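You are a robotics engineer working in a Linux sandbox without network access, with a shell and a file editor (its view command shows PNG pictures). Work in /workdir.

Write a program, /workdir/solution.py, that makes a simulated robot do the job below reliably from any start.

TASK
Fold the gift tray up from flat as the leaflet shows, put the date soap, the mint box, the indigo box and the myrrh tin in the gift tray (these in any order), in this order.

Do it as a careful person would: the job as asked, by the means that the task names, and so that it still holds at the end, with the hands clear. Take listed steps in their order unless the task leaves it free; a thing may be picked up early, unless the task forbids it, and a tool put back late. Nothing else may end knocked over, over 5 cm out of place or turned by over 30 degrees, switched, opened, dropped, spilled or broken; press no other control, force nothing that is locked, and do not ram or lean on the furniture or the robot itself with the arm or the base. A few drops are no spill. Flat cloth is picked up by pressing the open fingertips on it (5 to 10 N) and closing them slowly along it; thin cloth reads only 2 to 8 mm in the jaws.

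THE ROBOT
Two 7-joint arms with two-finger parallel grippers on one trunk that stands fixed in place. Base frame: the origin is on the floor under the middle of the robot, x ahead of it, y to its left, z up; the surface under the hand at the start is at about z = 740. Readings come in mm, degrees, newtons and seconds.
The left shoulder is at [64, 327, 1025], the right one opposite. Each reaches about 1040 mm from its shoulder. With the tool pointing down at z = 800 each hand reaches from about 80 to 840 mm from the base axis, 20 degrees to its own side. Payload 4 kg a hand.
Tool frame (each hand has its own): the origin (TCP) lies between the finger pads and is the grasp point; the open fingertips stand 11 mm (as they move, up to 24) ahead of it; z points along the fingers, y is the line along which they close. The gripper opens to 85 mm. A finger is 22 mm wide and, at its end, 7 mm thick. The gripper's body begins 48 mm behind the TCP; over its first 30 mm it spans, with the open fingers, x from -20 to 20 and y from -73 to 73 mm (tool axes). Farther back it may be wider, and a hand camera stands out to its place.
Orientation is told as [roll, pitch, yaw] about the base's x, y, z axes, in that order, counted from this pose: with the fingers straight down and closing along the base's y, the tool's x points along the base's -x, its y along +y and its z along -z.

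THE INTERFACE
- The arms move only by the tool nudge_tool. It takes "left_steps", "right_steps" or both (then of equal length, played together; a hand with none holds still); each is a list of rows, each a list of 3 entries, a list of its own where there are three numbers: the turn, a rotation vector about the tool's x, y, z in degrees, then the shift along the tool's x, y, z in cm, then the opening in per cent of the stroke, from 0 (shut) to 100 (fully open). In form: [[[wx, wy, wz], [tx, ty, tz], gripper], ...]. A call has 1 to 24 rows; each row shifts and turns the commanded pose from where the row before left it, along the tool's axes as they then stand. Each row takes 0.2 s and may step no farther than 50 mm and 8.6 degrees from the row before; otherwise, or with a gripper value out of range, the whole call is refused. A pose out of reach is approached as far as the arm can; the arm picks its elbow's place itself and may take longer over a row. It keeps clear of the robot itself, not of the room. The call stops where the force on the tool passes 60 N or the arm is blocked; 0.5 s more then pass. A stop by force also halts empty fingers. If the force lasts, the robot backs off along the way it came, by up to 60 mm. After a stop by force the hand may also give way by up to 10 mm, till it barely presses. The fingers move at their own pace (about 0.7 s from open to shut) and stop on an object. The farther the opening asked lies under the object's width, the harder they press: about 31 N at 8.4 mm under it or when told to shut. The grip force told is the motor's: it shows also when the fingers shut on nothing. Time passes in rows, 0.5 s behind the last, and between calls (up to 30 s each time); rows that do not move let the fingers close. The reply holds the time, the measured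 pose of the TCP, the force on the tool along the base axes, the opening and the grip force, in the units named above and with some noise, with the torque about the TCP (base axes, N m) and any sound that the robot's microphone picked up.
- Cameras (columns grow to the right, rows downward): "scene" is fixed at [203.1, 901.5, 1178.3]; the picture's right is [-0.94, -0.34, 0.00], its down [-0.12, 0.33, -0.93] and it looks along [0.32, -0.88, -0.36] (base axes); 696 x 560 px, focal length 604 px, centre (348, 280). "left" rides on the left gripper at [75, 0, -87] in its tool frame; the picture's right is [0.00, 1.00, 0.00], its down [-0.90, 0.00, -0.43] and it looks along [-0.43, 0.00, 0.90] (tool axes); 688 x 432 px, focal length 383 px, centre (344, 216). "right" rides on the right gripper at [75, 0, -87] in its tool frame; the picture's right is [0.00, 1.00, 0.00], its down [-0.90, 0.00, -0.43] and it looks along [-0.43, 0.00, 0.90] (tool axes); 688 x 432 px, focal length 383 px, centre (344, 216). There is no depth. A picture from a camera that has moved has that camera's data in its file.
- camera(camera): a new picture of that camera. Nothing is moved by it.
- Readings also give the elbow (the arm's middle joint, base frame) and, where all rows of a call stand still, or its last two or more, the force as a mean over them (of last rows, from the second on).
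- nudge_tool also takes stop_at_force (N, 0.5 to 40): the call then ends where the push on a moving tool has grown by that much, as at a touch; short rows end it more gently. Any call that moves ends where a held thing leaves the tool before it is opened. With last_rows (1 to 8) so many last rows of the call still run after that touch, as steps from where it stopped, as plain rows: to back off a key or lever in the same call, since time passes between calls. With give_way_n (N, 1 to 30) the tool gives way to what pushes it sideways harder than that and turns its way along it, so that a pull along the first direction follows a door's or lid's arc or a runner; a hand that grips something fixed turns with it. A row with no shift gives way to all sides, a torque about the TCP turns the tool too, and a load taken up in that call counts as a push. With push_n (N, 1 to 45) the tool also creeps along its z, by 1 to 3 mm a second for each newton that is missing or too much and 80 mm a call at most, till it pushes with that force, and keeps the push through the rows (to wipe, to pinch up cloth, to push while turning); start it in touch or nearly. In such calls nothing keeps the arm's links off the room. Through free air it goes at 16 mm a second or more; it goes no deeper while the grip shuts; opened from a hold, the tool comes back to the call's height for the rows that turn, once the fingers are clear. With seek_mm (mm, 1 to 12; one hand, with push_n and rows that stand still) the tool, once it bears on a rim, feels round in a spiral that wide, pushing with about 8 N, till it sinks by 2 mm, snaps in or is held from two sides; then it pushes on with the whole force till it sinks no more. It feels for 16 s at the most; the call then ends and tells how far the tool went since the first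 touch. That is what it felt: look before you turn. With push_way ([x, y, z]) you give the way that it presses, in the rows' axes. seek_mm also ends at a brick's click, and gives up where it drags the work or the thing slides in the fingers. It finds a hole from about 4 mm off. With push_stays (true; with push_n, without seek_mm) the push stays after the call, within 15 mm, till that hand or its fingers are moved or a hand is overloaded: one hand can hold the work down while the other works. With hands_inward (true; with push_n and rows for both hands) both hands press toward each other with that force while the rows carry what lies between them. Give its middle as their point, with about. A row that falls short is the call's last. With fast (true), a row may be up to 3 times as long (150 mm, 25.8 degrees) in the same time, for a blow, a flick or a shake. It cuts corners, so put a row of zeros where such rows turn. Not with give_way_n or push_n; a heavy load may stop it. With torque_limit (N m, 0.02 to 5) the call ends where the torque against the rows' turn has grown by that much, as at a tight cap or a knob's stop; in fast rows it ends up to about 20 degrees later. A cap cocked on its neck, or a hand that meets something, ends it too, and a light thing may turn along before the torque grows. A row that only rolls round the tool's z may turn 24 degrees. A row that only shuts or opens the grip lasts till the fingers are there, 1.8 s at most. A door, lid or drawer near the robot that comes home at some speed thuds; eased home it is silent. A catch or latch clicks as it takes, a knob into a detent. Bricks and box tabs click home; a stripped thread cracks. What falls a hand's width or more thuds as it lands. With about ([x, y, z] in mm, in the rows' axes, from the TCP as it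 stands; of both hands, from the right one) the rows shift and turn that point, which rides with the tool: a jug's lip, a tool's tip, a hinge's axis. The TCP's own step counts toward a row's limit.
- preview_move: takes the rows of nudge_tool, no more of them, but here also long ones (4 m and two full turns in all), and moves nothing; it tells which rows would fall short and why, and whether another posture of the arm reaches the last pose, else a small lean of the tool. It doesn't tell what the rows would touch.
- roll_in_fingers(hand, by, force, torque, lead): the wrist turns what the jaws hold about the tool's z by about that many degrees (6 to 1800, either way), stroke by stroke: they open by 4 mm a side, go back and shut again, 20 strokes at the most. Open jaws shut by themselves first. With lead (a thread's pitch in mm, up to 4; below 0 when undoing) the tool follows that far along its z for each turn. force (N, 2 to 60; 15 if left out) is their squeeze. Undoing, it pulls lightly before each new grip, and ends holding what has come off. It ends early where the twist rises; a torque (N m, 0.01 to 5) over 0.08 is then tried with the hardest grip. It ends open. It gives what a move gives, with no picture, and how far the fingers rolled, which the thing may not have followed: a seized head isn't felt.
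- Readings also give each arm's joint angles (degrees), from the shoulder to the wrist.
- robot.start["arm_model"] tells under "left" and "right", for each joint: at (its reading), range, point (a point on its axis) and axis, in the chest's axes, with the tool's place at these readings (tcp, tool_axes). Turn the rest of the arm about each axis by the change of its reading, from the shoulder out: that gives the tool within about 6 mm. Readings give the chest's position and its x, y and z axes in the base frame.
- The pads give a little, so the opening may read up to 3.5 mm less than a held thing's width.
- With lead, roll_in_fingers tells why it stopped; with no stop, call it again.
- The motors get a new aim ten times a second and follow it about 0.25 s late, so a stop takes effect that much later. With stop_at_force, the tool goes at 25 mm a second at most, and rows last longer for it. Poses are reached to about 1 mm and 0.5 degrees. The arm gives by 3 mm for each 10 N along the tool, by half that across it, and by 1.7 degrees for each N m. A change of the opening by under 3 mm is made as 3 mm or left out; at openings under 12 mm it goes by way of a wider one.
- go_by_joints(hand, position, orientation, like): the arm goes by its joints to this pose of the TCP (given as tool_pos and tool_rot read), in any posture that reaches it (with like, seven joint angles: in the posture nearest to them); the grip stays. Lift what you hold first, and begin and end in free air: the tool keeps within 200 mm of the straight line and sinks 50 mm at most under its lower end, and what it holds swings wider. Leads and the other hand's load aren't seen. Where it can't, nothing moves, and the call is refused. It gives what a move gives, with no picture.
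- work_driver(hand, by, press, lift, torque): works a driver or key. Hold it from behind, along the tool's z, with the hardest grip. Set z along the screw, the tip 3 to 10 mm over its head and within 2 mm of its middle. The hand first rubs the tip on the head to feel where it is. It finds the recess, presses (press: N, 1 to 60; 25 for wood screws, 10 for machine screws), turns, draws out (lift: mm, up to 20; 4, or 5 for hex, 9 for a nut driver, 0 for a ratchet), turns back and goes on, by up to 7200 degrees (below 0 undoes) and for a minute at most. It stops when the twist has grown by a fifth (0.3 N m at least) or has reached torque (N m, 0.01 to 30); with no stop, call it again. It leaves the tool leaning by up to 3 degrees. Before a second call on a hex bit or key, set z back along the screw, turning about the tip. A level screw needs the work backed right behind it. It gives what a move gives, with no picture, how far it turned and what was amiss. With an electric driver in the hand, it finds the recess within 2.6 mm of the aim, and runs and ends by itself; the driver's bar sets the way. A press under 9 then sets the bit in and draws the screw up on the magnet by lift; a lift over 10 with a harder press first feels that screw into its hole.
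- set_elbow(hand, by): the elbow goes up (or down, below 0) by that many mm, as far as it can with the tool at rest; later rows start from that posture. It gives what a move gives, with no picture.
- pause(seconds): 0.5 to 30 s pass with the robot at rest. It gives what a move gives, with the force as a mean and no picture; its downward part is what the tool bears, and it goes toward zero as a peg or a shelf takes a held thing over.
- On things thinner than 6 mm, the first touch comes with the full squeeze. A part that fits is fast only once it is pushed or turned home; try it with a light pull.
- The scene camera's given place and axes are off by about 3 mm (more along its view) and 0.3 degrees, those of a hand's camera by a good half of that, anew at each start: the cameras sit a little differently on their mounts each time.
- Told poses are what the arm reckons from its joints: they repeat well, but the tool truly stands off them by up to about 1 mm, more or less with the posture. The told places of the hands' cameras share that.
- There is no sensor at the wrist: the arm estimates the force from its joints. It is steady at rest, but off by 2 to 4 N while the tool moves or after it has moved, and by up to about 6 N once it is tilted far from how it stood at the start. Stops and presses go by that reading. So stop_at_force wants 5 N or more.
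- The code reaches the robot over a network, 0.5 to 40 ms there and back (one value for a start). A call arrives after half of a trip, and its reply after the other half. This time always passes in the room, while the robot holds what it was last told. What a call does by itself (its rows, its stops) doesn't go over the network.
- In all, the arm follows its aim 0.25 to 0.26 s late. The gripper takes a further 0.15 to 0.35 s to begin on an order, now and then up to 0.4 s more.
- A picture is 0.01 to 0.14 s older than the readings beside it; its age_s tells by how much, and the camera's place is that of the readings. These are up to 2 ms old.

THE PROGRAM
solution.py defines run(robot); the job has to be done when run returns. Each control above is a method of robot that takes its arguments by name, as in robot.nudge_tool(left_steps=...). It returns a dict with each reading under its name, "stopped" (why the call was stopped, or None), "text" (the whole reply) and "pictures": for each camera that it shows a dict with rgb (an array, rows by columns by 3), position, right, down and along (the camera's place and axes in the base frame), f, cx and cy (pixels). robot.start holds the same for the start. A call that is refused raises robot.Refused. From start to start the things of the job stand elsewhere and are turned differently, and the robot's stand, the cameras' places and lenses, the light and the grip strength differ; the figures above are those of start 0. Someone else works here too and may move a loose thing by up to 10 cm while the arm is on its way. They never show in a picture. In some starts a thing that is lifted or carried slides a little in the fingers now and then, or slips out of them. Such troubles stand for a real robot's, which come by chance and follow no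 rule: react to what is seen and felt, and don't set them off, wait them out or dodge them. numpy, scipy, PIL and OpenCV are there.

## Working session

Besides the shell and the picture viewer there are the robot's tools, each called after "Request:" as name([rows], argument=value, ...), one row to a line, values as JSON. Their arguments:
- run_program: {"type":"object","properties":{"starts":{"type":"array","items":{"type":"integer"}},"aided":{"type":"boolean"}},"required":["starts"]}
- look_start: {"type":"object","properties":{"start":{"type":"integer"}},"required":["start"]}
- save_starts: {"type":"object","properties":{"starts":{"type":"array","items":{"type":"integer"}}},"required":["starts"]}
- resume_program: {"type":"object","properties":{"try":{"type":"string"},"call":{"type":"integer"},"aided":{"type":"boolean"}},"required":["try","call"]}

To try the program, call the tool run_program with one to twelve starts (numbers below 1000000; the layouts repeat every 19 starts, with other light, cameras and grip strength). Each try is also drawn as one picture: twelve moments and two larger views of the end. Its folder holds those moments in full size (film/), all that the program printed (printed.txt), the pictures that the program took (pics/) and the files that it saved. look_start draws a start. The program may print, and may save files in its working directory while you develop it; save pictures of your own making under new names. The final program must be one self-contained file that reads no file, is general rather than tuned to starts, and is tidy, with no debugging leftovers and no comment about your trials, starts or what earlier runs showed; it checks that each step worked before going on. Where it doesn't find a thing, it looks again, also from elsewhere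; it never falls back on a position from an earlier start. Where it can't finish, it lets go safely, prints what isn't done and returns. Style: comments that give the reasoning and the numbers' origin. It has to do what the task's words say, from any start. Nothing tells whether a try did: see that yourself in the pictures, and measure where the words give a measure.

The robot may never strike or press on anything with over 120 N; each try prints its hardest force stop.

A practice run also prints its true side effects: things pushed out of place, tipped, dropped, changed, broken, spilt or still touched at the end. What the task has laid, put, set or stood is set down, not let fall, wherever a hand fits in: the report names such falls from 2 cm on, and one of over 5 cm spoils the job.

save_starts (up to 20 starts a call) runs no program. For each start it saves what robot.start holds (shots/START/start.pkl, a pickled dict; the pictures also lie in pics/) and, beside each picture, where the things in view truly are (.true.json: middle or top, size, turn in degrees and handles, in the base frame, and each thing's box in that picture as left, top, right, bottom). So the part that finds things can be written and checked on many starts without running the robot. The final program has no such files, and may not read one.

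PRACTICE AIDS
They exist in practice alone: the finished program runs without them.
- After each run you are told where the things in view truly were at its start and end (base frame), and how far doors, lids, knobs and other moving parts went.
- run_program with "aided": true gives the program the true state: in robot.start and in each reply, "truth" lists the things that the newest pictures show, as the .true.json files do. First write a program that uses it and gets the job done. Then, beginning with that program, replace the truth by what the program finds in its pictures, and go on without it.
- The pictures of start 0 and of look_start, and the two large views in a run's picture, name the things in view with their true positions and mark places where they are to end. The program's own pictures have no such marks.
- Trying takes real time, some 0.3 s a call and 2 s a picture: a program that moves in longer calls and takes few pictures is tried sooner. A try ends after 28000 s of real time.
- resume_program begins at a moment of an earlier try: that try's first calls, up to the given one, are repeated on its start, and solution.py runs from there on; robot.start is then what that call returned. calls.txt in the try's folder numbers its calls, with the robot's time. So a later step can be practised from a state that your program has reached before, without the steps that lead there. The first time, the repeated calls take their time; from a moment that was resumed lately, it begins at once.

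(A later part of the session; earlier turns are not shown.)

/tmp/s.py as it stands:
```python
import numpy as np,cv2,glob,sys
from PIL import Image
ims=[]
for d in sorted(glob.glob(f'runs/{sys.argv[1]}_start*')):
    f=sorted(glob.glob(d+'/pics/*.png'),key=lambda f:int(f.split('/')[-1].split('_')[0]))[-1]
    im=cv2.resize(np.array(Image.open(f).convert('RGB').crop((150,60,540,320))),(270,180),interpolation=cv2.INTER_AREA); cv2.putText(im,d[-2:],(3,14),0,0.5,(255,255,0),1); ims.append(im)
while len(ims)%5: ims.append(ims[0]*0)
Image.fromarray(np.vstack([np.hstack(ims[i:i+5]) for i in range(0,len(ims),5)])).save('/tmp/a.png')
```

Request:
run_program(starts=[101,102,103,104,105,107,108,110,111,112])

```text
start 101: the program ran to its end; ended at 933 s after 543 calls; force stops 0; side effects: none; picture: runs/059_start101/film.png
truly, at the start (base frame, mm): gift tray middle [562.0, -154.0, 741.0], turned 80.0 degrees; date soap middle [679.0, 201.0, 757.0], turned 60.0 degrees; gift tray inside top [558.0, -154.0, 742.0], turned 80.0 degrees; mint box middle [645.0, 119.0, 762.0], turned 132.0 degrees; indigo box middle [383.0, -508.0, 755.0], turned 126.0 degrees; myrrh tin middle [643.0, -554.0, 756.0], turned 68.0 degrees; gift tray left inner wall middle [528.0, -340.0, 741.0], turned to 0.0 degrees (shut 90.0, open 0.0); gift tray left wall top middle [533.0, -312.0, 741.0], turned to 0.0 degrees (shut 90.0, open 0.0); gift tray left outer wall middle [538.0, -284.0, 741.0], turned to 0.0 degrees (shut 90.0, open 0.0); gift tray left back ear middle [449.0, -269.0, 741.0], turned to 0.0 degrees (shut 90.0, open 0.0); gift tray left front ear middle [627.0, -301.0, 741.0], turned to 0.0 degrees (shut 90.0, open 0.0); gift tray right back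 ear middle [497.0, -8.0, 741.0], turned to 0.0 degrees (shut 90.0, open 0.0); gift tray back wall middle [471.0, -138.0, 741.0], turned to 0.0 degrees (shut 90.0, open 0.0); gift tray right outer wall middle [586.0, -25.0, 741.0], turned to 0.0 degrees (shut 90.0, open 0.0); gift tray right wall top middle [591.0, 3.0, 741.0], turned to 0.0 degrees (shut 90.0, open 0.0); gift tray front wall middle [653.0, -171.0, 741.0], turned to 0.0 degrees (shut 90.0, open 0.0)
truly, at the end (base frame, mm): gift tray middle [474.0, -13.0, 741.0], turned 86.0 degrees; date soap middle [508.0, 28.0, 759.0], turned 86.0 degrees; gift tray inside top [470.0, -13.0, 742.0], turned 86.0 degrees; mint box middle [446.0, 32.0, 764.0], turned 85.0 degrees; indigo box middle [502.0, -57.0, 757.0], turned 176.0 degrees; myrrh tin middle [439.0, -53.0, 758.0], turned 64.0 degrees; gift tray left wall top middle [466.0, -117.0, 793.0], turned to 88.7 degrees (shut 90.0, open 0.0); gift tray right wall top middle [481.0, 90.0, 793.0], turned to 87.9 degrees (shut 90.0, open 0.0); gift tray left back ear middle [429.0, -114.0, 766.0], turned to 89.6 degrees (shut 90.0, open 0.0); gift tray left outer wall middle [466.0, -119.0, 767.0], turned to 89.5 degrees (shut 90.0, open 0.0); gift tray left inner wall middle [466.0, -114.0, 768.0], turned to 90.5 degrees (shut 90.0, open 0.0); gift tray right back ear middle [444.0, 93.0, 766.0], turned to 89.6 degrees (shut 90.0, open 0.0)
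truly, parts that move: gift tray left inner wall turns from 90 (shut) to 0 (open) degrees: 0 at the start, -0.1 to 95.2 on the way, 90.5 at the end; gift tray left wall top turns from 90 (shut) to 0 (open) degrees: 0 at the start, -0.2 to 103.3 on the way, 88.7 at the end; gift tray left outer wall turns from 90 (shut) to 0 (open) degrees: 0 at the start, 0 to 90.5 on the way, 89.5 at the end; gift tray left back ear turns from 90 (shut) to 0 (open) degrees: 0 at the start, -27.7 to 147.7 on the way, 89.6 at the end; gift tray left front ear turns from 90 (shut) to 0 (open) degrees: 0 at the start, -26.9 to 144.3 on the way, 89.6 at the end; gift tray right back ear turns from 90 (shut) to 0 (open) degrees: 0 at the start, -27.7 to 145.5 on the way, 89.6 at the end; gift tray back wall turns from 90 (shut) to 0 (open) degrees: 0 at the start, 0 to 149.5 on the way, 89.3 at the end; gift tray right outer wall turns from 90 (shut) to 0 (open) degrees: 0 at the start, -0.1 to 90.5 on the way, 89.5 at the end
The tray is folded and packed.

start 102: the program ran to its end; ended at 997 s after 612 calls; force stops 0; side effects: none; picture: runs/059_start102/film.png
truly, at the start (base frame, mm): gift tray middle [585.0, -18.0, 741.0], turned -118.0 degrees; date soap middle [482.0, 251.0, 757.0], turned 158.0 degrees; gift tray inside top [588.0, -20.0, 742.0], turned -118.0 degrees; mint box middle [658.0, 224.0, 762.0], turned 104.0 degrees; indigo box middle [684.0, -411.0, 755.0], turned 62.0 degrees; myrrh tin middle [784.0, -265.0, 756.0], turned -113.0 degrees; gift tray right inner wall middle [495.0, -184.0, 741.0], turned to 0.0 degrees (shut 90.0, open 0.0); gift tray right wall top middle [508.0, -159.0, 741.0], turned to 0.0 degrees (shut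 90.0, open 0.0); gift tray right outer wall middle [522.0, -134.0, 741.0], turned to 0.0 degrees (shut 90.0, open 0.0); gift tray right back ear middle [601.0, -178.0, 741.0], turned to 0.0 degrees (shut 90.0, open 0.0); gift tray right front ear middle [442.0, -92.0, 741.0], turned to 0.0 degrees (shut 90.0, open 0.0); gift tray left front ear middle [569.0, 142.0, 741.0], turned to 0.0 degrees (shut 90.0, open 0.0); gift tray front wall middle [504.0, 26.0, 741.0], turned to 0.0 degrees (shut 90.0, open 0.0); gift tray left wall top middle [661.0, 123.0, 741.0], turned to 0.0 degrees (shut 90.0, open 0.0); gift tray left outer wall middle [648.0, 98.0, 741.0], turned to 0.0 degrees (shut 90.0, open 0.0); gift tray left inner wall middle [675.0, 147.0, 741.0], turned to 0.0 degrees (shut 90.0, open 0.0)
truly, at the end (base frame, mm): gift tray middle [465.0, -11.0, 741.0], turned -94.0 degrees; date soap middle [499.0, 29.0, 759.0], turned 176.0 degrees; gift tray inside top [469.0, -11.0, 742.0], turned -94.0 degrees; mint box middle [439.0, 33.0, 764.0], turned 86.0 degrees; indigo box middle [492.0, -55.0, 757.0], turned 86.0 degrees; myrrh tin middle [432.0, -50.0, 758.0], turned -117.0 degrees; gift tray right wall top middle [457.0, -115.0, 793.0], turned to 88.8 degrees (shut 90.0, open 0.0); gift tray left wall top middle [473.0, 92.0, 793.0], turned to 88.9 degrees (shut 90.0, open 0.0); gift tray right front ear middle [420.0, -112.0, 766.0], turned to 89.6 degrees (shut 90.0, open 0.0); gift tray right outer wall middle [457.0, -117.0, 767.0], turned to 89.5 degrees (shut 90.0, open 0.0); gift tray right inner wall middle [457.0, -112.0, 768.0], turned to 90.4 degrees (shut 90.0, open 0.0); gift tray left front ear middle [436.0, 95.0, 766.0], turned to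 89.6 degrees (shut 90.0, open 0.0)
truly, parts that move: gift tray right inner wall turns from 90 (shut) to 0 (open) degrees: 0 at the start, -0.2 to 106.3 on the way, 90.4 at the end; gift tray right wall top turns from 90 (shut) to 0 (open) degrees: 0 at the start, -0.3 to 103.5 on the way, 88.8 at the end; gift tray right outer wall turns from 90 (shut) to 0 (open) degrees: 0 at the start, 0 to 91 on the way, 89.5 at the end; gift tray right back ear turns from 90 (shut) to 0 (open) degrees: 0 at the start, -27.7 to 138.8 on the way, 89.6 at the end; gift tray right front ear turns from 90 (shut) to 0 (open) degrees: 0 at the start, -35.8 to 153.3 on the way, 89.6 at the end; gift tray left front ear turns from 90 (shut) to 0 (open) degrees: 0 at the start, -35.8 to 145.1 on the way, 89.6 at the end; gift tray front wall turns from 90 (shut) to 0 (open) degrees: 0 at the start, 0 to 151.7 on the way, 89.3 at the end; gift tray left wall top turns from 90 (shut) to 0 (open) degrees: 0 at the start, 0 to 103.9 on the way, 88.9 at the end
The tray is folded and packed.

start 103: the program ran to its end; ended at 978 s after 605 calls; force stops 0; side effects: none; picture: runs/059_start103/film.png
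truly, at the start (base frame, mm): gift tray middle [519.0, -63.0, 741.0], turned -116.0 degrees; date soap middle [401.0, 200.0, 757.0], turned -48.0 degrees; gift tray inside top [523.0, -65.0, 742.0], turned -116.0 degrees; mint box middle [515.0, 238.0, 762.0], turned -16.0 degrees; indigo box middle [598.0, -353.0, 755.0], turned -132.0 degrees; myrrh tin middle [747.0, -254.0, 756.0], turned -82.0 degrees; gift tray right inner wall middle [436.0, -232.0, 741.0], turned to 0.0 degrees (shut 90.0, open 0.0); gift tray right wall top middle [448.0, -207.0, 741.0], turned to 0.0 degrees (shut 90.0, open 0.0); gift tray right back ear middle [542.0, -222.0, 741.0], turned to 0.0 degrees (shut 90.0, open 0.0); gift tray right outer wall middle [461.0, -182.0, 741.0], turned to 0.0 degrees (shut 90.0, open 0.0); gift tray right front ear middle [379.0, -142.0, 741.0], turned to 0.0 degrees (shut 90.0, open 0.0); gift tray back wall middle [602.0, -104.0, 741.0], turned to 0.0 degrees (shut 90.0, open 0.0); gift tray left front ear middle [497.0, 96.0, 741.0], turned to 0.0 degrees (shut 90.0, open 0.0); gift tray front wall middle [437.0, -22.0, 741.0], turned to 0.0 degrees (shut 90.0, open 0.0); gift tray left outer wall middle [578.0, 55.0, 741.0], turned to 0.0 degrees (shut 90.0, open 0.0); gift tray left wall top middle [590.0, 81.0, 741.0], turned to 0.0 degrees (shut 90.0, open 0.0)
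truly, at the end (base frame, mm): gift tray middle [464.0, 8.0, 741.0], turned -86.0 degrees; date soap middle [494.0, 52.0, 759.0], turned -86.0 degrees; gift tray inside top [468.0, 8.0, 742.0], turned -86.0 degrees; mint box middle [430.0, 47.0, 764.0], turned 4.0 degrees; indigo box middle [497.0, -32.0, 757.0], turned -86.0 degrees; myrrh tin middle [436.0, -36.0, 758.0], turned -78.0 degrees; gift tray left wall top middle [457.0, 112.0, 793.0], turned to 88.8 degrees (shut 90.0, open 0.0); gift tray right wall top middle [471.0, -96.0, 793.0], turned to 88.5 degrees (shut 90.0, open 0.0); gift tray left front ear middle [420.0, 109.0, 766.0], turned to 89.6 degrees (shut 90.0, open 0.0); gift tray left outer wall middle [457.0, 114.0, 767.0], turned to 89.5 degrees (shut 90.0, open 0.0); gift tray left inner wall middle [457.0, 109.0, 768.0], turned to 90.4 degrees (shut 90.0, open 0.0); gift tray right front ear middle [434.0, -98.0, 766.0], turned to 89.6 degrees (shut 90.0, open 0.0); gift tray left back ear middle [494.0, 114.0, 766.0], turned to 89.6 degrees (shut 90.0, open 0.0); gift tray right outer wall middle [471.0, -98.0, 767.0], turned to 89.5 degrees (shut 90.0, open 0.0); gift tray right inner wall middle [471.0, -93.0, 768.0], turned to 90.7 degrees (shut 90.0, open 0.0)
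truly, parts that move: gift tray right inner wall turns from 90 (shut) to 0 (open) degrees: 0 at the start, 0 to 105.6 on the way, 90.7 at the end; gift tray right wall top turns from 90 (shut) to 0 (open) degrees: 0 at the start, 0 to 101.6 on the way, 88.5 at the end; gift tray right back ear turns from 90 (shut) to 0 (open) degrees: 0 at the start, -27.5 to 141 on the way, 89.6 at the end; gift tray right outer wall turns from 90 (shut) to 0 (open) degrees: 0 at the start, 0 to 90.5 on the way, 89.5 at the end; gift tray right front ear turns from 90 (shut) to 0 (open) degrees: 0 at the start, -33.8 to 150.4 on the way, 89.6 at the end; gift tray back wall turns from 90 (shut) to 0 (open) degrees: 0 at the start, 0 to 148.8 on the way, 89.3 at the end; gift tray left front ear turns from 90 (shut) to 0 (open) degrees: 0 at the start, -33.8 to 145.7 on the way, 89.6 at the end; gift tray front wall turns from 90 (shut) to 0 (open) degrees: 0 at the start, 0 to 151.3 on the way, 89.3 at the end
The tray is folded and packed.

start 104: the program ran to its end; ended at 953 s after 575 calls; force stops 0; side effects: none; picture: runs/059_start104/film.png
truly, at the start (base frame, mm): gift tray middle [573.0, 94.0, 741.0], turned -85.0 degrees; date soap middle [578.0, 492.0, 757.0], turned 111.0 degrees; gift tray inside top [576.0, 94.0, 742.0], turned -85.0 degrees; mint box middle [380.0, 494.0, 762.0], turned 22.0 degrees; indigo box middle [730.0, -66.0, 755.0], turned -158.0 degrees; myrrh tin middle [557.0, -197.0, 756.0], turned -151.0 degrees; gift tray left inner wall middle [555.0, 281.0, 741.0], turned to 0.0 degrees (shut 90.0, open 0.0); gift tray left wall top middle [558.0, 253.0, 741.0], turned to 0.0 degrees (shut 90.0, open 0.0); gift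 tray left outer wall middle [560.0, 225.0, 741.0], turned to 0.0 degrees (shut 90.0, open 0.0); gift tray left front ear middle [470.0, 218.0, 741.0], turned to 0.0 degrees (shut 90.0, open 0.0); gift tray left back ear middle [651.0, 234.0, 741.0], turned to 0.0 degrees (shut 90.0, open 0.0); gift tray right front ear middle [494.0, -47.0, 741.0], turned to 0.0 degrees (shut 90.0, open 0.0); gift tray front wall middle [481.0, 85.0, 741.0], turned to 0.0 degrees (shut 90.0, open 0.0); gift tray right outer wall middle [585.0, -38.0, 741.0], turned to 0.0 degrees (shut 90.0, open 0.0); gift tray right wall top middle [587.0, -66.0, 741.0], turned to 0.0 degrees (shut 90.0, open 0.0); gift tray right inner wall middle [590.0, -94.0, 741.0], turned to 0.0 degrees (shut 90.0, open 0.0)
truly, at the end (base frame, mm): gift tray middle [459.0, 11.0, 741.0], turned -83.0 degrees; date soap middle [485.0, 56.0, 759.0], turned 97.0 degrees; gift tray inside top [463.0, 12.0, 742.0], turned -83.0 degrees; mint box middle [425.0, 50.0, 764.0], turned 7.0 degrees; indigo box middle [495.0, -27.0, 757.0], turned -173.0 degrees; myrrh tin middle [433.0, -34.0, 758.0], turned -144.0 degrees; gift tray left wall top middle [447.0, 114.0, 793.0], turned to 88.1 degrees (shut 90.0, open 0.0); gift tray right wall top middle [471.0, -92.0, 793.0], turned to 88.5 degrees (shut 90.0, open 0.0); gift tray left front ear middle [410.0, 110.0, 766.0], turned to 89.6 degrees (shut 90.0, open 0.0); gift tray left outer wall middle [446.0, 116.0, 767.0], turned to 89.5 degrees (shut 90.0, open 0.0); gift tray left inner wall middle [447.0, 111.0, 768.0], turned to 91.1 degrees (shut 90.0, open 0.0); gift tray left back ear middle [483.0, 118.0, 766.0], turned to 89.6 degrees (shut 90.0, open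 0.0); gift tray right front ear middle [434.0, -96.0, 766.0], turned to 89.6 degrees (shut 90.0, open 0.0); gift tray right outer wall middle [471.0, -94.0, 767.0], turned to 89.5 degrees (shut 90.0, open 0.0)
truly, parts that move: gift tray left inner wall turns from 90 (shut) to 0 (open) degrees: 0 at the start, -0.4 to 95.8 on the way, 91.1 at the end; gift tray left wall top turns from 90 (shut) to 0 (open) degrees: 0 at the start, 0 to 103.9 on the way, 88.1 at the end; gift tray left outer wall turns from 90 (shut) to 0 (open) degrees: 0 at the start, 0 to 90.5 on the way, 89.5 at the end; gift tray left front ear turns from 90 (shut) to 0 (open) degrees: 0 at the start, -38.5 to 146.6 on the way, 89.6 at the end; gift tray left back ear turns from 90 (shut) to 0 (open) degrees: 0 at the start, -27.7 to 145.7 on the way, 89.6 at the end; gift tray right front ear turns from 90 (shut) to 0 (open) degrees: 0 at the start, -38.5 to 153 on the way, 89.6 at the end; gift tray front wall turns from 90 (shut) to 0 (open) degrees: 0 at the start, 0 to 152.3 on the way, 89.4 at the end; gift tray right outer wall turns from 90 (shut) to 0 (open) degrees: 0 at the start, 0 to 90.6 on the way, 89.5 at the end
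The tray is folded and packed.

start 105: the program ran to its end; ended at 970 s after 580 calls; force stops 0; side effects: none; picture: runs/059_start105/film.png
truly, at the start (base frame, mm): gift tray middle [428.0, -67.0, 741.0], turned -85.0 degrees; date soap middle [495.0, 238.0, 757.0], turned 50.0 degrees; gift tray inside top [432.0, -67.0, 742.0], turned -85.0 degrees; mint box middle [334.0, 251.0, 762.0], turned -35.0 degrees; indigo box middle [630.0, -288.0, 755.0], turned 143.0 degrees; myrrh tin middle [413.0, -368.0, 756.0], turned -63.0 degrees; gift tray right back ear middle [529.0, -192.0, 741.0], turned to 0.0 degrees (shut 90.0, open 0.0); gift tray right wall top middle [441.0, -227.0, 741.0], turned to 0.0 degrees (shut 90.0, open 0.0); gift tray right inner wall middle [444.0, -255.0, 741.0], turned to 0.0 degrees (shut 90.0, open 0.0); gift tray right outer wall middle [439.0, -199.0, 741.0], turned to 0.0 degrees (shut 90.0, open 0.0); gift tray left back ear middle [506.0, 73.0, 741.0], turned to 0.0 degrees (shut 90.0, open 0.0); gift tray right front ear middle [349.0, -207.0, 741.0], turned to 0.0 degrees (shut 90.0, open 0.0); gift tray left wall top middle [414.0, 93.0, 741.0], turned to 0.0 degrees (shut 90.0, open 0.0); gift tray left inner wall middle [412.0, 120.0, 741.0], turned to 0.0 degrees (shut 90.0, open 0.0); gift tray left outer wall middle [416.0, 64.0, 741.0], turned to 0.0 degrees (shut 90.0, open 0.0); gift tray back wall middle [519.0, -59.0, 741.0], turned to 0.0 degrees (shut 90.0, open 0.0)
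truly, at the end (base frame, mm): gift tray middle [390.0, 5.0, 741.0], turned -90.0 degrees; date soap middle [420.0, 45.0, 759.0], turned 0.0 degrees; gift tray inside top [394.0, 5.0, 742.0], turned -90.0 degrees; mint box middle [360.0, 44.0, 764.0], turned -90.0 degrees; indigo box middle [423.0, -38.0, 757.0], turned -179.0 degrees; myrrh tin middle [358.0, -36.0, 758.0], turned 27.0 degrees; gift tray left wall top middle [390.0, 109.0, 793.0], turned to 88.5 degrees (shut 90.0, open 0.0); gift tray right wall top middle [390.0, -98.0, 793.0], turned to 88.4 degrees (shut 90.0, open 0.0); gift tray left outer wall middle [390.0, 111.0, 767.0], turned to 89.5 degrees (shut 90.0, open 0.0); gift tray left inner wall middle [390.0, 106.0, 768.0], turned to 90.7 degrees (shut 90.0, open 0.0); gift tray left front ear middle [353.0, 109.0, 766.0], turned to 89.6 degrees (shut 90.0, open 0.0); gift tray left back ear middle [427.0, 109.0, 766.0], turned to 89.6 degrees (shut 90.0, open 0.0); gift tray right outer wall middle [390.0, -101.0, 767.0], turned to 89.5 degrees (shut 90.0, open 0.0); gift tray right inner wall middle [390.0, -95.0, 768.0], turned to 90.8 degrees (shut 90.0, open 0.0); gift tray right front ear middle [353.0, -98.0, 766.0], turned to 89.6 degrees (shut 90.0, open 0.0)
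truly, parts that move: gift tray right back ear turns from 90 (shut) to 0 (open) degrees: 0 at the start, -27.7 to 144.3 on the way, 89.6 at the end; gift tray right wall top turns from 90 (shut) to 0 (open) degrees: 0 at the start, 0 to 101.5 on the way, 88.4 at the end; gift tray right inner wall turns from 90 (shut) to 0 (open) degrees: 0 at the start, -0.1 to 105 on the way, 90.8 at the end; gift tray right outer wall turns from 90 (shut) to 0 (open) degrees: 0 at the start, 0 to 90.6 on the way, 89.5 at the end; gift tray left back ear turns from 90 (shut) to 0 (open) degrees: 0 at the start, -27.7 to 145.4 on the way, 89.6 at the end; gift tray right front ear turns from 90 (shut) to 0 (open) degrees: 0 at the start, -29.4 to 150.4 on the way, 89.6 at the end; gift tray left wall top turns from 90 (shut) to 0 (open) degrees: 0 at the start, 0 to 103.7 on the way, 88.5 at the end; gift tray left inner wall turns from 90 (shut) to 0 (open) degrees: 0 at the start, 0 to 105.1 on the way, 90.7 at the end
pack the mint box: the left hand was stopped: stopped in row 9 (left hand): the held thing left the tool; the commanded pose is now the measured one
pack the myrrh tin: the right hand was stopped: stopped in row 13 (right hand): the held thing left the tool; the commanded pose is now the measured one
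The tray is folded and packed.

start 107: the program ran to its end; ended at 794 s after 471 calls; force stops 0; side effects: none; picture: runs/059_start107/film.png
truly, at the start (base frame, mm): gift tray middle [427.0, -37.0, 741.0], turned -86.0 degrees; date soap middle [363.0, 244.0, 757.0], turned 7.0 degrees; gift tray inside top [431.0, -37.0, 742.0], turned -86.0 degrees; mint box middle [527.0, 226.0, 762.0], turned 10.0 degrees; indigo box middle [521.0, -366.0, 755.0], turned 8.0 degrees; myrrh tin middle [672.0, -286.0, 756.0], turned -109.0 degrees; gift tray left outer wall middle [418.0, 95.0, 741.0], turned to 0.0 degrees (shut 90.0, open 0.0); gift tray left wall top middle [416.0, 123.0, 741.0], turned to 0.0 degrees (shut 90.0, open 0.0); gift tray left inner wall middle [414.0, 151.0, 741.0], turned to 0.0 degrees (shut 90.0, open 0.0); gift tray left back ear middle [508.0, 102.0, 741.0], turned to 0.0 degrees (shut 90.0, open 0.0); gift tray right inner wall middle [441.0, -225.0, 741.0], turned to 0.0 degrees (shut 90.0, open 0.0); gift tray right wall top middle [439.0, -197.0, 741.0], turned to 0.0 degrees (shut 90.0, open 0.0); gift tray left front ear middle [328.0, 89.0, 741.0], turned to 0.0 degrees (shut 90.0, open 0.0); gift tray right outer wall middle [437.0, -169.0, 741.0], turned to 0.0 degrees (shut 90.0, open 0.0); gift tray right back ear middle [527.0, -163.0, 741.0], turned to 0.0 degrees (shut 90.0, open 0.0); gift tray back wall middle [519.0, -30.0, 741.0], turned to 0.0 degrees (shut 90.0, open 0.0)
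truly, at the end (base frame, mm): gift tray middle [416.0, 7.0, 741.0], turned -83.0 degrees; date soap middle [442.0, 53.0, 759.0], turned 6.0 degrees; gift tray inside top [420.0, 7.0, 742.0], turned -83.0 degrees; mint box middle [380.0, 45.0, 764.0], turned 6.0 degrees; indigo box middle [451.0, -31.0, 757.0], turned 7.0 degrees; myrrh tin middle [392.0, -39.0, 758.0], turned -102.0 degrees; gift tray left wall top middle [404.0, 110.0, 793.0], turned to 89.1 degrees (shut 90.0, open 0.0); gift tray right wall top middle [428.0, -96.0, 793.0], turned to 89.1 degrees (shut 90.0, open 0.0); gift tray left outer wall middle [404.0, 112.0, 767.0], turned to 89.5 degrees (shut 90.0, open 0.0); gift tray left inner wall middle [405.0, 107.0, 768.0], turned to 90.1 degrees (shut 90.0, open 0.0); gift tray left front ear middle [368.0, 105.0, 766.0], turned to 89.6 degrees (shut 90.0, open 0.0); gift tray left back ear middle [441.0, 114.0, 766.0], turned to 89.6 degrees (shut 90.0, open 0.0); gift tray right front ear middle [392.0, -100.0, 766.0], turned to 89.6 degrees (shut 90.0, open 0.0); gift tray right outer wall middle [429.0, -99.0, 767.0], turned to 89.5 degrees (shut 90.0, open 0.0); gift tray right inner wall middle [428.0, -93.0, 768.0], turned to 90.1 degrees (shut 90.0, open 0.0)
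truly, parts that move: gift tray left outer wall turns from 90 (shut) to 0 (open) degrees: 0 at the start, -0.1 to 90.5 on the way, 89.5 at the end; gift tray left wall top turns from 90 (shut) to 0 (open) degrees: 0 at the start, 0 to 103.9 on the way, 89.1 at the end; gift tray left inner wall turns from 90 (shut) to 0 (open) degrees: 0 at the start, -0.3 to 105.4 on the way, 90.1 at the end; gift tray left back ear turns from 90 (shut) to 0 (open) degrees: 0 at the start, -18.7 to 143.7 on the way, 89.6 at the end; gift tray right inner wall turns from 90 (shut) to 0 (open) degrees: 0 at the start, 0 to 105.6 on the way, 90.1 at the end; gift tray right wall top turns from 90 (shut) to 0 (open) degrees: 0 at the start, 0 to 103.2 on the way, 89.1 at the end; gift tray left front ear turns from 90 (shut) to 0 (open) degrees: 0 at the start, -20.7 to 145.2 on the way, 89.6 at the end; gift tray right outer wall turns from 90 (shut) to 0 (open) degrees: 0 at the start, 0 to 90.5 on the way, 89.5 at the end
The tray is folded and packed.

start 108: the program ran to its end; ended at 806 s after 476 calls; force stops 0; side effects: none; picture: runs/059_start108/film.png
truly, at the start (base frame, mm): gift tray middle [478.0, 60.0, 741.0], turned -46.0 degrees; date soap middle [461.0, 331.0, 757.0], turned -23.0 degrees; gift tray inside top [481.0, 63.0, 742.0], turned -46.0 degrees; mint box middle [630.0, 154.0, 762.0], turned -109.0 degrees; indigo box middle [640.0, -190.0, 755.0], turned -86.0 degrees; myrrh tin middle [610.0, -304.0, 756.0], turned -128.0 degrees; gift tray left back ear middle [452.0, 219.0, 741.0], turned to 0.0 degrees (shut 90.0, open 0.0); gift tray back wall middle [545.0, 124.0, 741.0], turned to 0.0 degrees (shut 90.0, open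 0.0); gift tray left outer wall middle [387.0, 155.0, 741.0], turned to 0.0 degrees (shut 90.0, open 0.0); gift tray left wall top middle [367.0, 176.0, 741.0], turned to 0.0 degrees (shut 90.0, open 0.0); gift tray left inner wall middle [348.0, 196.0, 741.0], turned to 0.0 degrees (shut 90.0, open 0.0); gift tray right front ear middle [505.0, -98.0, 741.0], turned to 0.0 degrees (shut 90.0, open 0.0); gift tray front wall middle [412.0, -4.0, 741.0], turned to 0.0 degrees (shut 90.0, open 0.0); gift tray left front ear middle [321.0, 93.0, 741.0], turned to 0.0 degrees (shut 90.0, open 0.0); gift tray right back ear middle [635.0, 27.0, 741.0], turned to 0.0 degrees (shut 90.0, open 0.0); gift tray right outer wall middle [569.0, -35.0, 741.0], turned to 0.0 degrees (shut 90.0, open 0.0)
truly, at the end (base frame, mm): gift tray middle [390.0, 14.0, 741.0], turned -84.0 degrees; date soap middle [416.0, 60.0, 759.0], turned 6.0 degrees; gift tray inside top [394.0, 15.0, 742.0], turned -84.0 degrees; mint box middle [355.0, 54.0, 764.0], turned -84.0 degrees; indigo box middle [425.0, -23.0, 757.0], turned -84.0 degrees; myrrh tin middle [362.0, -31.0, 758.0], turned -121.0 degrees; gift tray left wall top middle [378.0, 117.0, 793.0], turned to 88.5 degrees (shut 90.0, open 0.0); gift tray right wall top middle [401.0, -89.0, 793.0], turned to 88.6 degrees (shut 90.0, open 0.0); gift tray left outer wall middle [378.0, 120.0, 767.0], turned to 89.5 degrees (shut 90.0, open 0.0); gift tray left inner wall middle [378.0, 114.0, 768.0], turned to 90.7 degrees (shut 90.0, open 0.0); gift tray left back ear middle [415.0, 121.0, 766.0], turned to 89.6 degrees (shut 90.0, open 0.0); gift tray left front ear middle [341.0, 113.0, 766.0], turned to 89.6 degrees (shut 90.0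, open 0.0); gift tray right front ear middle [364.0, -93.0, 766.0], turned to 89.6 degrees (shut 90.0, open 0.0); gift tray right outer wall middle [401.0, -91.0, 767.0], turned to 89.5 degrees (shut 90.0, open 0.0); gift tray right inner wall middle [401.0, -86.0, 768.0], turned to 90.6 degrees (shut 90.0, open 0.0)
truly, parts that move: gift tray left back ear turns from 90 (shut) to 0 (open) degrees: 0 at the start, -19.5 to 143.7 on the way, 89.6 at the end; gift tray back wall turns from 90 (shut) to 0 (open) degrees: 0 at the start, 0 to 146.1 on the way, 89.3 at the end; gift tray left outer wall turns from 90 (shut) to 0 (open) degrees: 0 at the start, 0 to 90.5 on the way, 89.5 at the end; gift tray left wall top turns from 90 (shut) to 0 (open) degrees: 0 at the start, 0 to 103.9 on the way, 88.5 at the end; gift tray left inner wall turns from 90 (shut) to 0 (open) degrees: 0 at the start, 0 to 105.1 on the way, 90.7 at the end; gift tray right front ear turns from 90 (shut) to 0 (open) degrees: 0 at the start, -23.3 to 147 on the way, 89.6 at the end; gift tray front wall turns from 90 (shut) to 0 (open) degrees: 0 at the start, 0 to 147.3 on the way, 89.3 at the end; gift tray left front ear turns from 90 (shut) to 0 (open) degrees: 0 at the start, -23.3 to 144.5 on the way, 89.6 at the end
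The tray is folded and packed.

start 110: the program ran to its end; ended at 824 s after 472 calls; force stops 0; side effects: none; picture: runs/059_start110/film.png
truly, at the start (base frame, mm): gift tray middle [559.0, -31.0, 741.0], turned -92.0 degrees; date soap middle [620.0, 257.0, 757.0], turned -129.0 degrees; gift tray inside top [563.0, -31.0, 742.0], turned -92.0 degrees; mint box middle [424.0, 388.0, 762.0], turned -97.0 degrees; indigo box middle [515.0, -325.0, 755.0], turned 132.0 degrees; myrrh tin middle [651.0, -351.0, 756.0], turned -28.0 degrees; gift tray right wall top middle [555.0, -191.0, 741.0], turned to 0.0 degrees (shut 90.0, open 0.0); gift tray right inner wall middle [554.0, -219.0, 741.0], turned to 0.0 degrees (shut 90.0, open 0.0); gift tray right front ear middle [465.0, -161.0, 741.0], turned to 0.0 degrees (shut 90.0, open 0.0); gift tray right outer wall middle [555.0, -163.0, 741.0], turned to 0.0 degrees (shut 90.0, open 0.0); gift tray right back ear middle [646.0, -166.0, 741.0], turned to 0.0 degrees (shut 90.0, open 0.0); gift tray left inner wall middle [565.0, 157.0, 741.0], turned to 0.0 degrees (shut 90.0, open 0.0); gift tray front wall middle [467.0, -28.0, 741.0], turned to 0.0 degrees (shut 90.0, open 0.0); gift tray left wall top middle [564.0, 130.0, 741.0], turned to 0.0 degrees (shut 90.0, open 0.0); gift tray left front ear middle [473.0, 105.0, 741.0], turned to 0.0 degrees (shut 90.0, open 0.0); gift tray left outer wall middle [563.0, 101.0, 741.0], turned to 0.0 degrees (shut 90.0, open 0.0)
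truly, at the end (base frame, mm): gift tray middle [441.0, 16.0, 741.0], turned -82.0 degrees; date soap middle [467.0, 61.0, 759.0], turned -173.0 degrees; gift tray inside top [445.0, 16.0, 742.0], turned -82.0 degrees; mint box middle [403.0, 53.0, 764.0], turned -82.0 degrees; indigo box middle [476.0, -21.0, 757.0], turned -171.0 degrees; myrrh tin middle [416.0, -30.0, 758.0], turned -20.0 degrees; gift tray left wall top middle [427.0, 119.0, 793.0], turned to 88.6 degrees (shut 90.0, open 0.0); gift tray right wall top middle [454.0, -87.0, 793.0], turned to 88.6 degrees (shut 90.0, open 0.0); gift tray left outer wall middle [427.0, 121.0, 767.0], turned to 89.5 degrees (shut 90.0, open 0.0); gift tray left front ear middle [390.0, 114.0, 766.0], turned to 89.6 degrees (shut 90.0, open 0.0); gift tray left inner wall middle [427.0, 116.0, 768.0], turned to 90.6 degrees (shut 90.0, open 0.0); gift tray left back ear middle [464.0, 123.0, 766.0], turned to 89.6 degrees (shut 90.0, open 0.0); gift tray right front ear middle [418.0, -92.0, 766.0], turned to 89.6 degrees (shut 90.0, open 0.0); gift tray right outer wall middle [455.0, -89.0, 767.0], turned to 89.5 degrees (shut 90.0, open 0.0)
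truly, parts that move: gift tray right wall top turns from 90 (shut) to 0 (open) degrees: 0 at the start, 0 to 103.4 on the way, 88.6 at the end; gift tray right inner wall turns from 90 (shut) to 0 (open) degrees: 0 at the start, 0 to 103.4 on the way, 90.6 at the end; gift tray right front ear turns from 90 (shut) to 0 (open) degrees: 0 at the start, -41.6 to 153.2 on the way, 89.6 at the end; gift tray right outer wall turns from 90 (shut) to 0 (open) degrees: 0 at the start, 0 to 90.5 on the way, 89.5 at the end; gift tray right back ear turns from 90 (shut) to 0 (open) degrees: 0 at the start, -27.7 to 144.2 on the way, 89.6 at the end; gift tray left inner wall turns from 90 (shut) to 0 (open) degrees: 0 at the start, -0.2 to 105.8 on the way, 90.6 at the end; gift tray front wall turns from 90 (shut) to 0 (open) degrees: 0 at the start, 0 to 152.9 on the way, 89.3 at the end; gift tray left wall top turns from 90 (shut) to 0 (open) degrees: 0 at the start, 0 to 103.8 on the way, 88.6 at the end
The tray is folded and packed.

start 111: the program ran to its end; ended at 921 s after 527 calls; force stops 0; side effects: none; picture: runs/059_start111/film.png
truly, at the start (base frame, mm): gift tray middle [404.0, -79.0, 741.0], turned 100.0 degrees; date soap middle [609.0, 241.0, 757.0], turned 96.0 degrees; gift tray inside top [400.0, -80.0, 742.0], turned 100.0 degrees; mint box middle [521.0, 173.0, 762.0], turned -29.0 degrees; indigo box middle [605.0, -453.0, 755.0], turned 131.0 degrees; myrrh tin middle [401.0, -538.0, 756.0], turned -32.0 degrees; gift tray left inner wall middle [437.0, -265.0, 741.0], turned to 0.0 degrees (shut 90.0, open 0.0); gift tray right front ear middle [470.0, 67.0, 741.0], turned to 0.0 degrees (shut 90.0, open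 0.0); gift tray left wall top middle [432.0, -237.0, 741.0], turned to 0.0 degrees (shut 90.0, open 0.0); gift tray left front ear middle [516.0, -194.0, 741.0], turned to 0.0 degrees (shut 90.0, open 0.0); gift tray left outer wall middle [427.0, -209.0, 741.0], turned to 0.0 degrees (shut 90.0, open 0.0); gift tray right wall top middle [376.0, 78.0, 741.0], turned to 0.0 degrees (shut 90.0, open 0.0); gift tray right outer wall middle [381.0, 50.0, 741.0], turned to 0.0 degrees (shut 90.0, open 0.0); gift tray right inner wall middle [371.0, 106.0, 741.0], turned to 0.0 degrees (shut 90.0, open 0.0); gift tray front wall middle [495.0, -63.0, 741.0], turned to 0.0 degrees (shut 90.0, open 0.0); gift tray left back ear middle [338.0, -226.0, 741.0], turned to 0.0 degrees (shut 90.0, open 0.0)
truly, at the end (base frame, mm): gift tray middle [393.0, -15.0, 741.0], turned 85.0 degrees; date soap middle [427.0, 24.0, 759.0], turned 85.0 degrees; gift tray inside top [389.0, -15.0, 742.0], turned 85.0 degrees; mint box middle [366.0, 29.0, 764.0], turned -5.0 degrees; indigo box middle [419.0, -59.0, 757.0], turned 175.0 degrees; myrrh tin middle [358.0, -54.0, 758.0], turned -37.0 degrees; gift tray left wall top middle [384.0, -118.0, 793.0], turned to 88.7 degrees (shut 90.0, open 0.0); gift tray right wall top middle [402.0, 88.0, 793.0], turned to 88.7 degrees (shut 90.0, open 0.0); gift tray left outer wall middle [384.0, -121.0, 767.0], turned to 89.5 degrees (shut 90.0, open 0.0); gift tray left inner wall middle [384.0, -116.0, 768.0], turned to 90.5 degrees (shut 90.0, open 0.0); gift tray left front ear middle [421.0, -122.0, 766.0], turned to 89.6 degrees (shut 90.0, open 0.0); gift tray left back ear middle [347.0, -115.0, 766.0], turned to 89.6 degrees (shut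 90.0, open 0.0); gift tray right outer wall middle [403.0, 91.0, 767.0], turned to 89.5 degrees (shut 90.0, open 0.0); gift tray right back ear middle [366.0, 91.0, 766.0], turned to 89.6 degrees (shut 90.0, open 0.0); gift tray right inner wall middle [402.0, 85.0, 768.0], turned to 90.5 degrees (shut 90.0, open 0.0)
truly, parts that move: gift tray left inner wall turns from 90 (shut) to 0 (open) degrees: 0 at the start, -0.2 to 101.2 on the way, 90.5 at the end; gift tray right front ear turns from 90 (shut) to 0 (open) degrees: 0 at the start, -27.7 to 146 on the way, 89.6 at the end; gift tray left wall top turns from 90 (shut) to 0 (open) degrees: 0 at the start, -0.1 to 103 on the way, 88.7 at the end; gift tray left front ear turns from 90 (shut) to 0 (open) degrees: 0 at the start, -27.7 to 145.3 on the way, 89.6 at the end; gift tray left outer wall turns from 90 (shut) to 0 (open) degrees: 0 at the start, 0 to 90.5 on the way, 89.5 at the end; gift tray right wall top turns from 90 (shut) to 0 (open) degrees: 0 at the start, 0 to 103.6 on the way, 88.7 at the end; gift tray right outer wall turns from 90 (shut) to 0 (open) degrees: 0 at the start, 0 to 90.5 on the way, 89.5 at the end; gift tray right inner wall turns from 90 (shut) to 0 (open) degrees: 0 at the start, -0.6 to 94.5 on the way, 90.5 at the end
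The tray is folded and packed.

start 112: the program ran to its end; ended at 838 s after 480 calls; force stops 0; side effects: none; picture: runs/059_start112/film.png
truly, at the start (base frame, mm): gift tray middle [382.0, 42.0, 741.0], turned -88.0 degrees; date soap middle [279.0, 362.0, 757.0], turned -91.0 degrees; gift tray inside top [386.0, 42.0, 742.0], turned -88.0 degrees; mint box middle [549.0, 277.0, 762.0], turned -51.0 degrees; indigo box middle [458.0, -225.0, 755.0], turned 114.0 degrees; myrrh tin middle [621.0, -304.0, 756.0], turned 82.0 degrees; gift tray right back ear middle [478.0, -87.0, 741.0], turned to 0.0 degrees (shut 90.0, open 0.0); gift tray left back ear middle [468.0, 178.0, 741.0], turned to 0.0 degrees (shut 90.0, open 0.0); gift tray right inner wall middle [389.0, -146.0, 741.0], turned to 0.0 degrees (shut 90.0, open 0.0); gift tray right wall top middle [388.0, -118.0, 741.0], turned to 0.0 degrees (shut 90.0, open 0.0); gift tray right outer wall middle [387.0, -90.0, 741.0], turned to 0.0 degrees (shut 90.0, open 0.0); gift tray left wall top middle [376.0, 202.0, 741.0], turned to 0.0 degrees (shut 90.0, open 0.0); gift tray left inner wall middle [375.0, 230.0, 741.0], turned to 0.0 degrees (shut 90.0, open 0.0); gift tray left outer wall middle [377.0, 174.0, 741.0], turned to 0.0 degrees (shut 90.0, open 0.0); gift tray back wall middle [474.0, 46.0, 741.0], turned to 0.0 degrees (shut 90.0, open 0.0); gift tray right front ear middle [297.0, -94.0, 741.0], turned to 0.0 degrees (shut 90.0, open 0.0)
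truly, at the end (base frame, mm): gift tray middle [387.0, 15.0, 741.0], turned -82.0 degrees; date soap middle [414.0, 61.0, 759.0], turned -82.0 degrees; gift tray inside top [391.0, 16.0, 742.0], turned -82.0 degrees; mint box middle [352.0, 52.0, 764.0], turned -82.0 degrees; indigo box middle [423.0, -22.0, 757.0], turned 99.0 degrees; myrrh tin middle [362.0, -31.0, 758.0], turned 90.0 degrees; gift tray left wall top middle [374.0, 118.0, 793.0], turned to 87.6 degrees (shut 90.0, open 0.0); gift tray right wall top middle [401.0, -88.0, 793.0], turned to 90.2 degrees (shut 90.0, open 0.0); gift tray left outer wall middle [373.0, 120.0, 767.0], turned to 89.5 degrees (shut 90.0, open 0.0); gift tray left back ear middle [410.0, 123.0, 766.0], turned to 89.6 degrees (shut 90.0, open 0.0); gift tray left inner wall middle [374.0, 115.0, 768.0], turned to 91.6 degrees (shut 90.0, open 0.0); gift tray left front ear middle [337.0, 113.0, 766.0], turned to 89.6 degrees (shut 90.0, open 0.0); gift tray right front ear middle [364.0, -92.0, 766.0], turned to 89.6 degrees (shut 90.0, open 0.0); gift tray right outer wall middle [401.0, -90.0, 767.0], turned to 89.5 degrees (shut 90.0, open 0.0); gift tray right inner wall middle [401.0, -85.0, 767.0], turned to 89.9 degrees (shut 90.0, open 0.0)
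truly, parts that move: gift tray right back ear turns from 90 (shut) to 0 (open) degrees: 0 at the start, -27.7 to 148.3 on the way, 89.6 at the end; gift tray left back ear turns from 90 (shut) to 0 (open) degrees: 0 at the start, -27.7 to 145.9 on the way, 89.6 at the end; gift tray right inner wall turns from 90 (shut) to 0 (open) degrees: 0 at the start, 0 to 105.2 on the way, 89.9 at the end; gift tray right wall top turns from 90 (shut) to 0 (open) degrees: 0 at the start, 0 to 103.1 on the way, 90.2 at the end; gift tray right outer wall turns from 90 (shut) to 0 (open) degrees: 0 at the start, 0 to 90.5 on the way, 89.5 at the end; gift tray left wall top turns from 90 (shut) to 0 (open) degrees: 0 at the start, -0.4 to 103.9 on the way, 87.6 at the end; gift tray left inner wall turns from 90 (shut) to 0 (open) degrees: 0 at the start, -0.9 to 95.3 on the way, 91.6 at the end; gift tray left outer wall turns from 90 (shut) to 0 (open) degrees: 0 at the start, 0 to 90.5 on the way, 89.5 at the end
The tray is folded and packed.
```

```bash
cd /workdir && python /tmp/s.py 059; cmp solution.py solution_v4.py && echo same; grep -n -i -E "note\(|truth|open\(|pickle|start [0-9]|trial|debug" solution.py; grep -n "print(" solution.py
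```

```text
same
1012:    def footprint(self, name):
1019:        gaps = [d for name in self.items if name != but for d in distances(self.footprint(name))]
1147:            outline = np.vstack([self.footprint(name), self.footprint(name).mean(0)])
1230:                print(f'{what}: {trouble}')
1244:    print('Not done: ' + '; '.join(step[0] for step in todo) if todo else 'The tray is folded and packed.')
```

View /tmp/a.png

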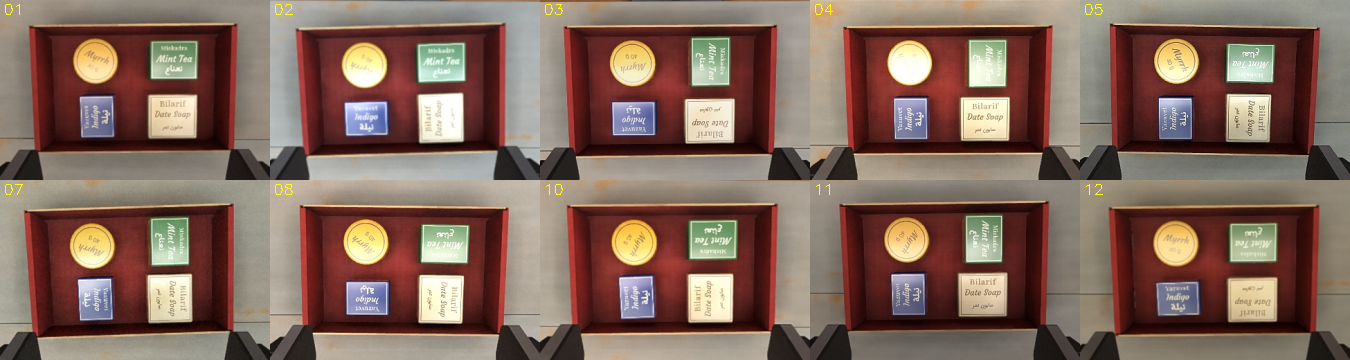

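View /workdir/runs/059_start105/film.png

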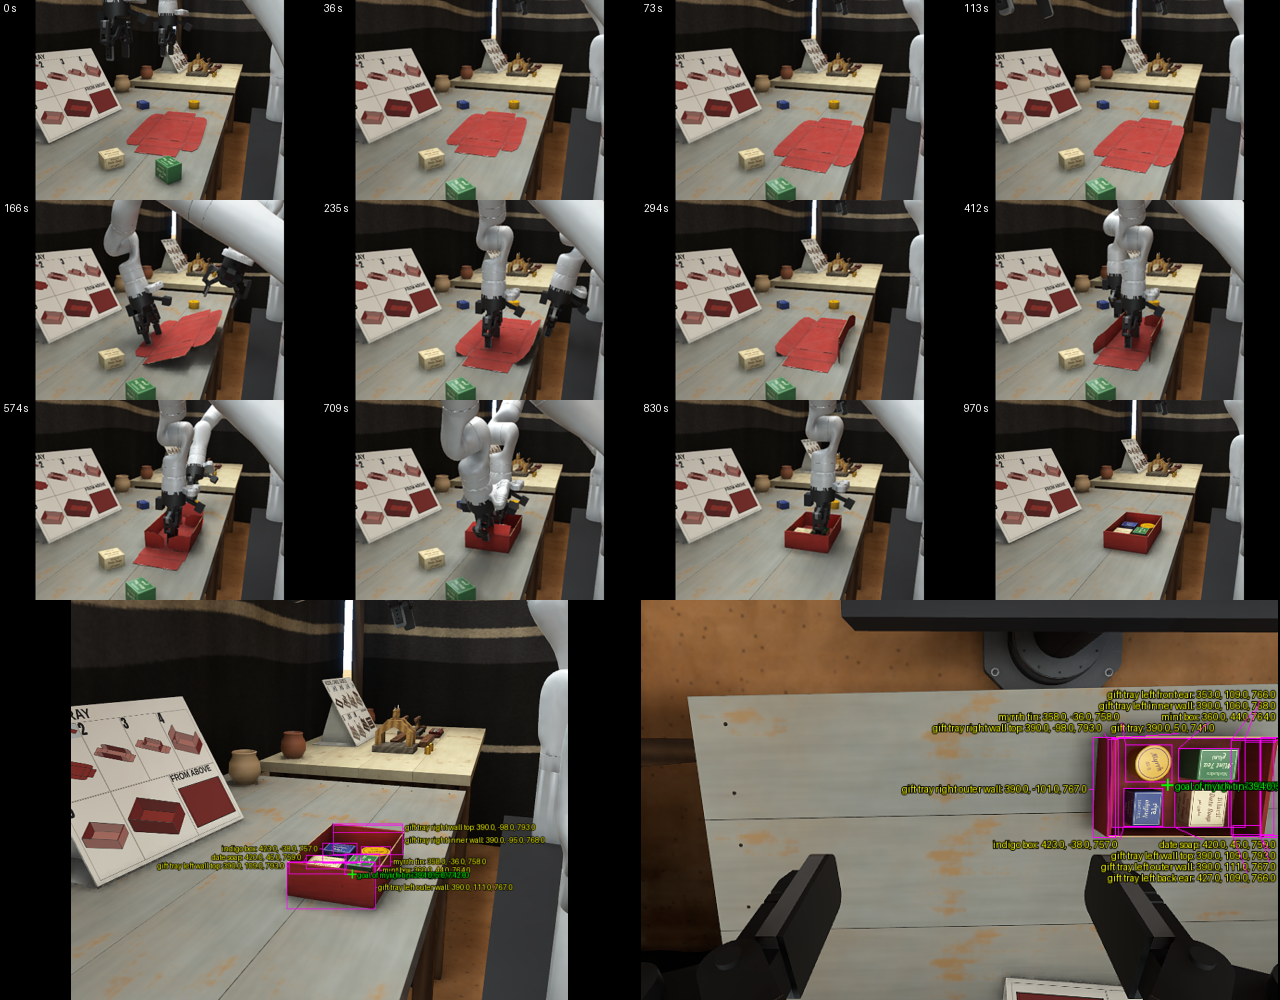

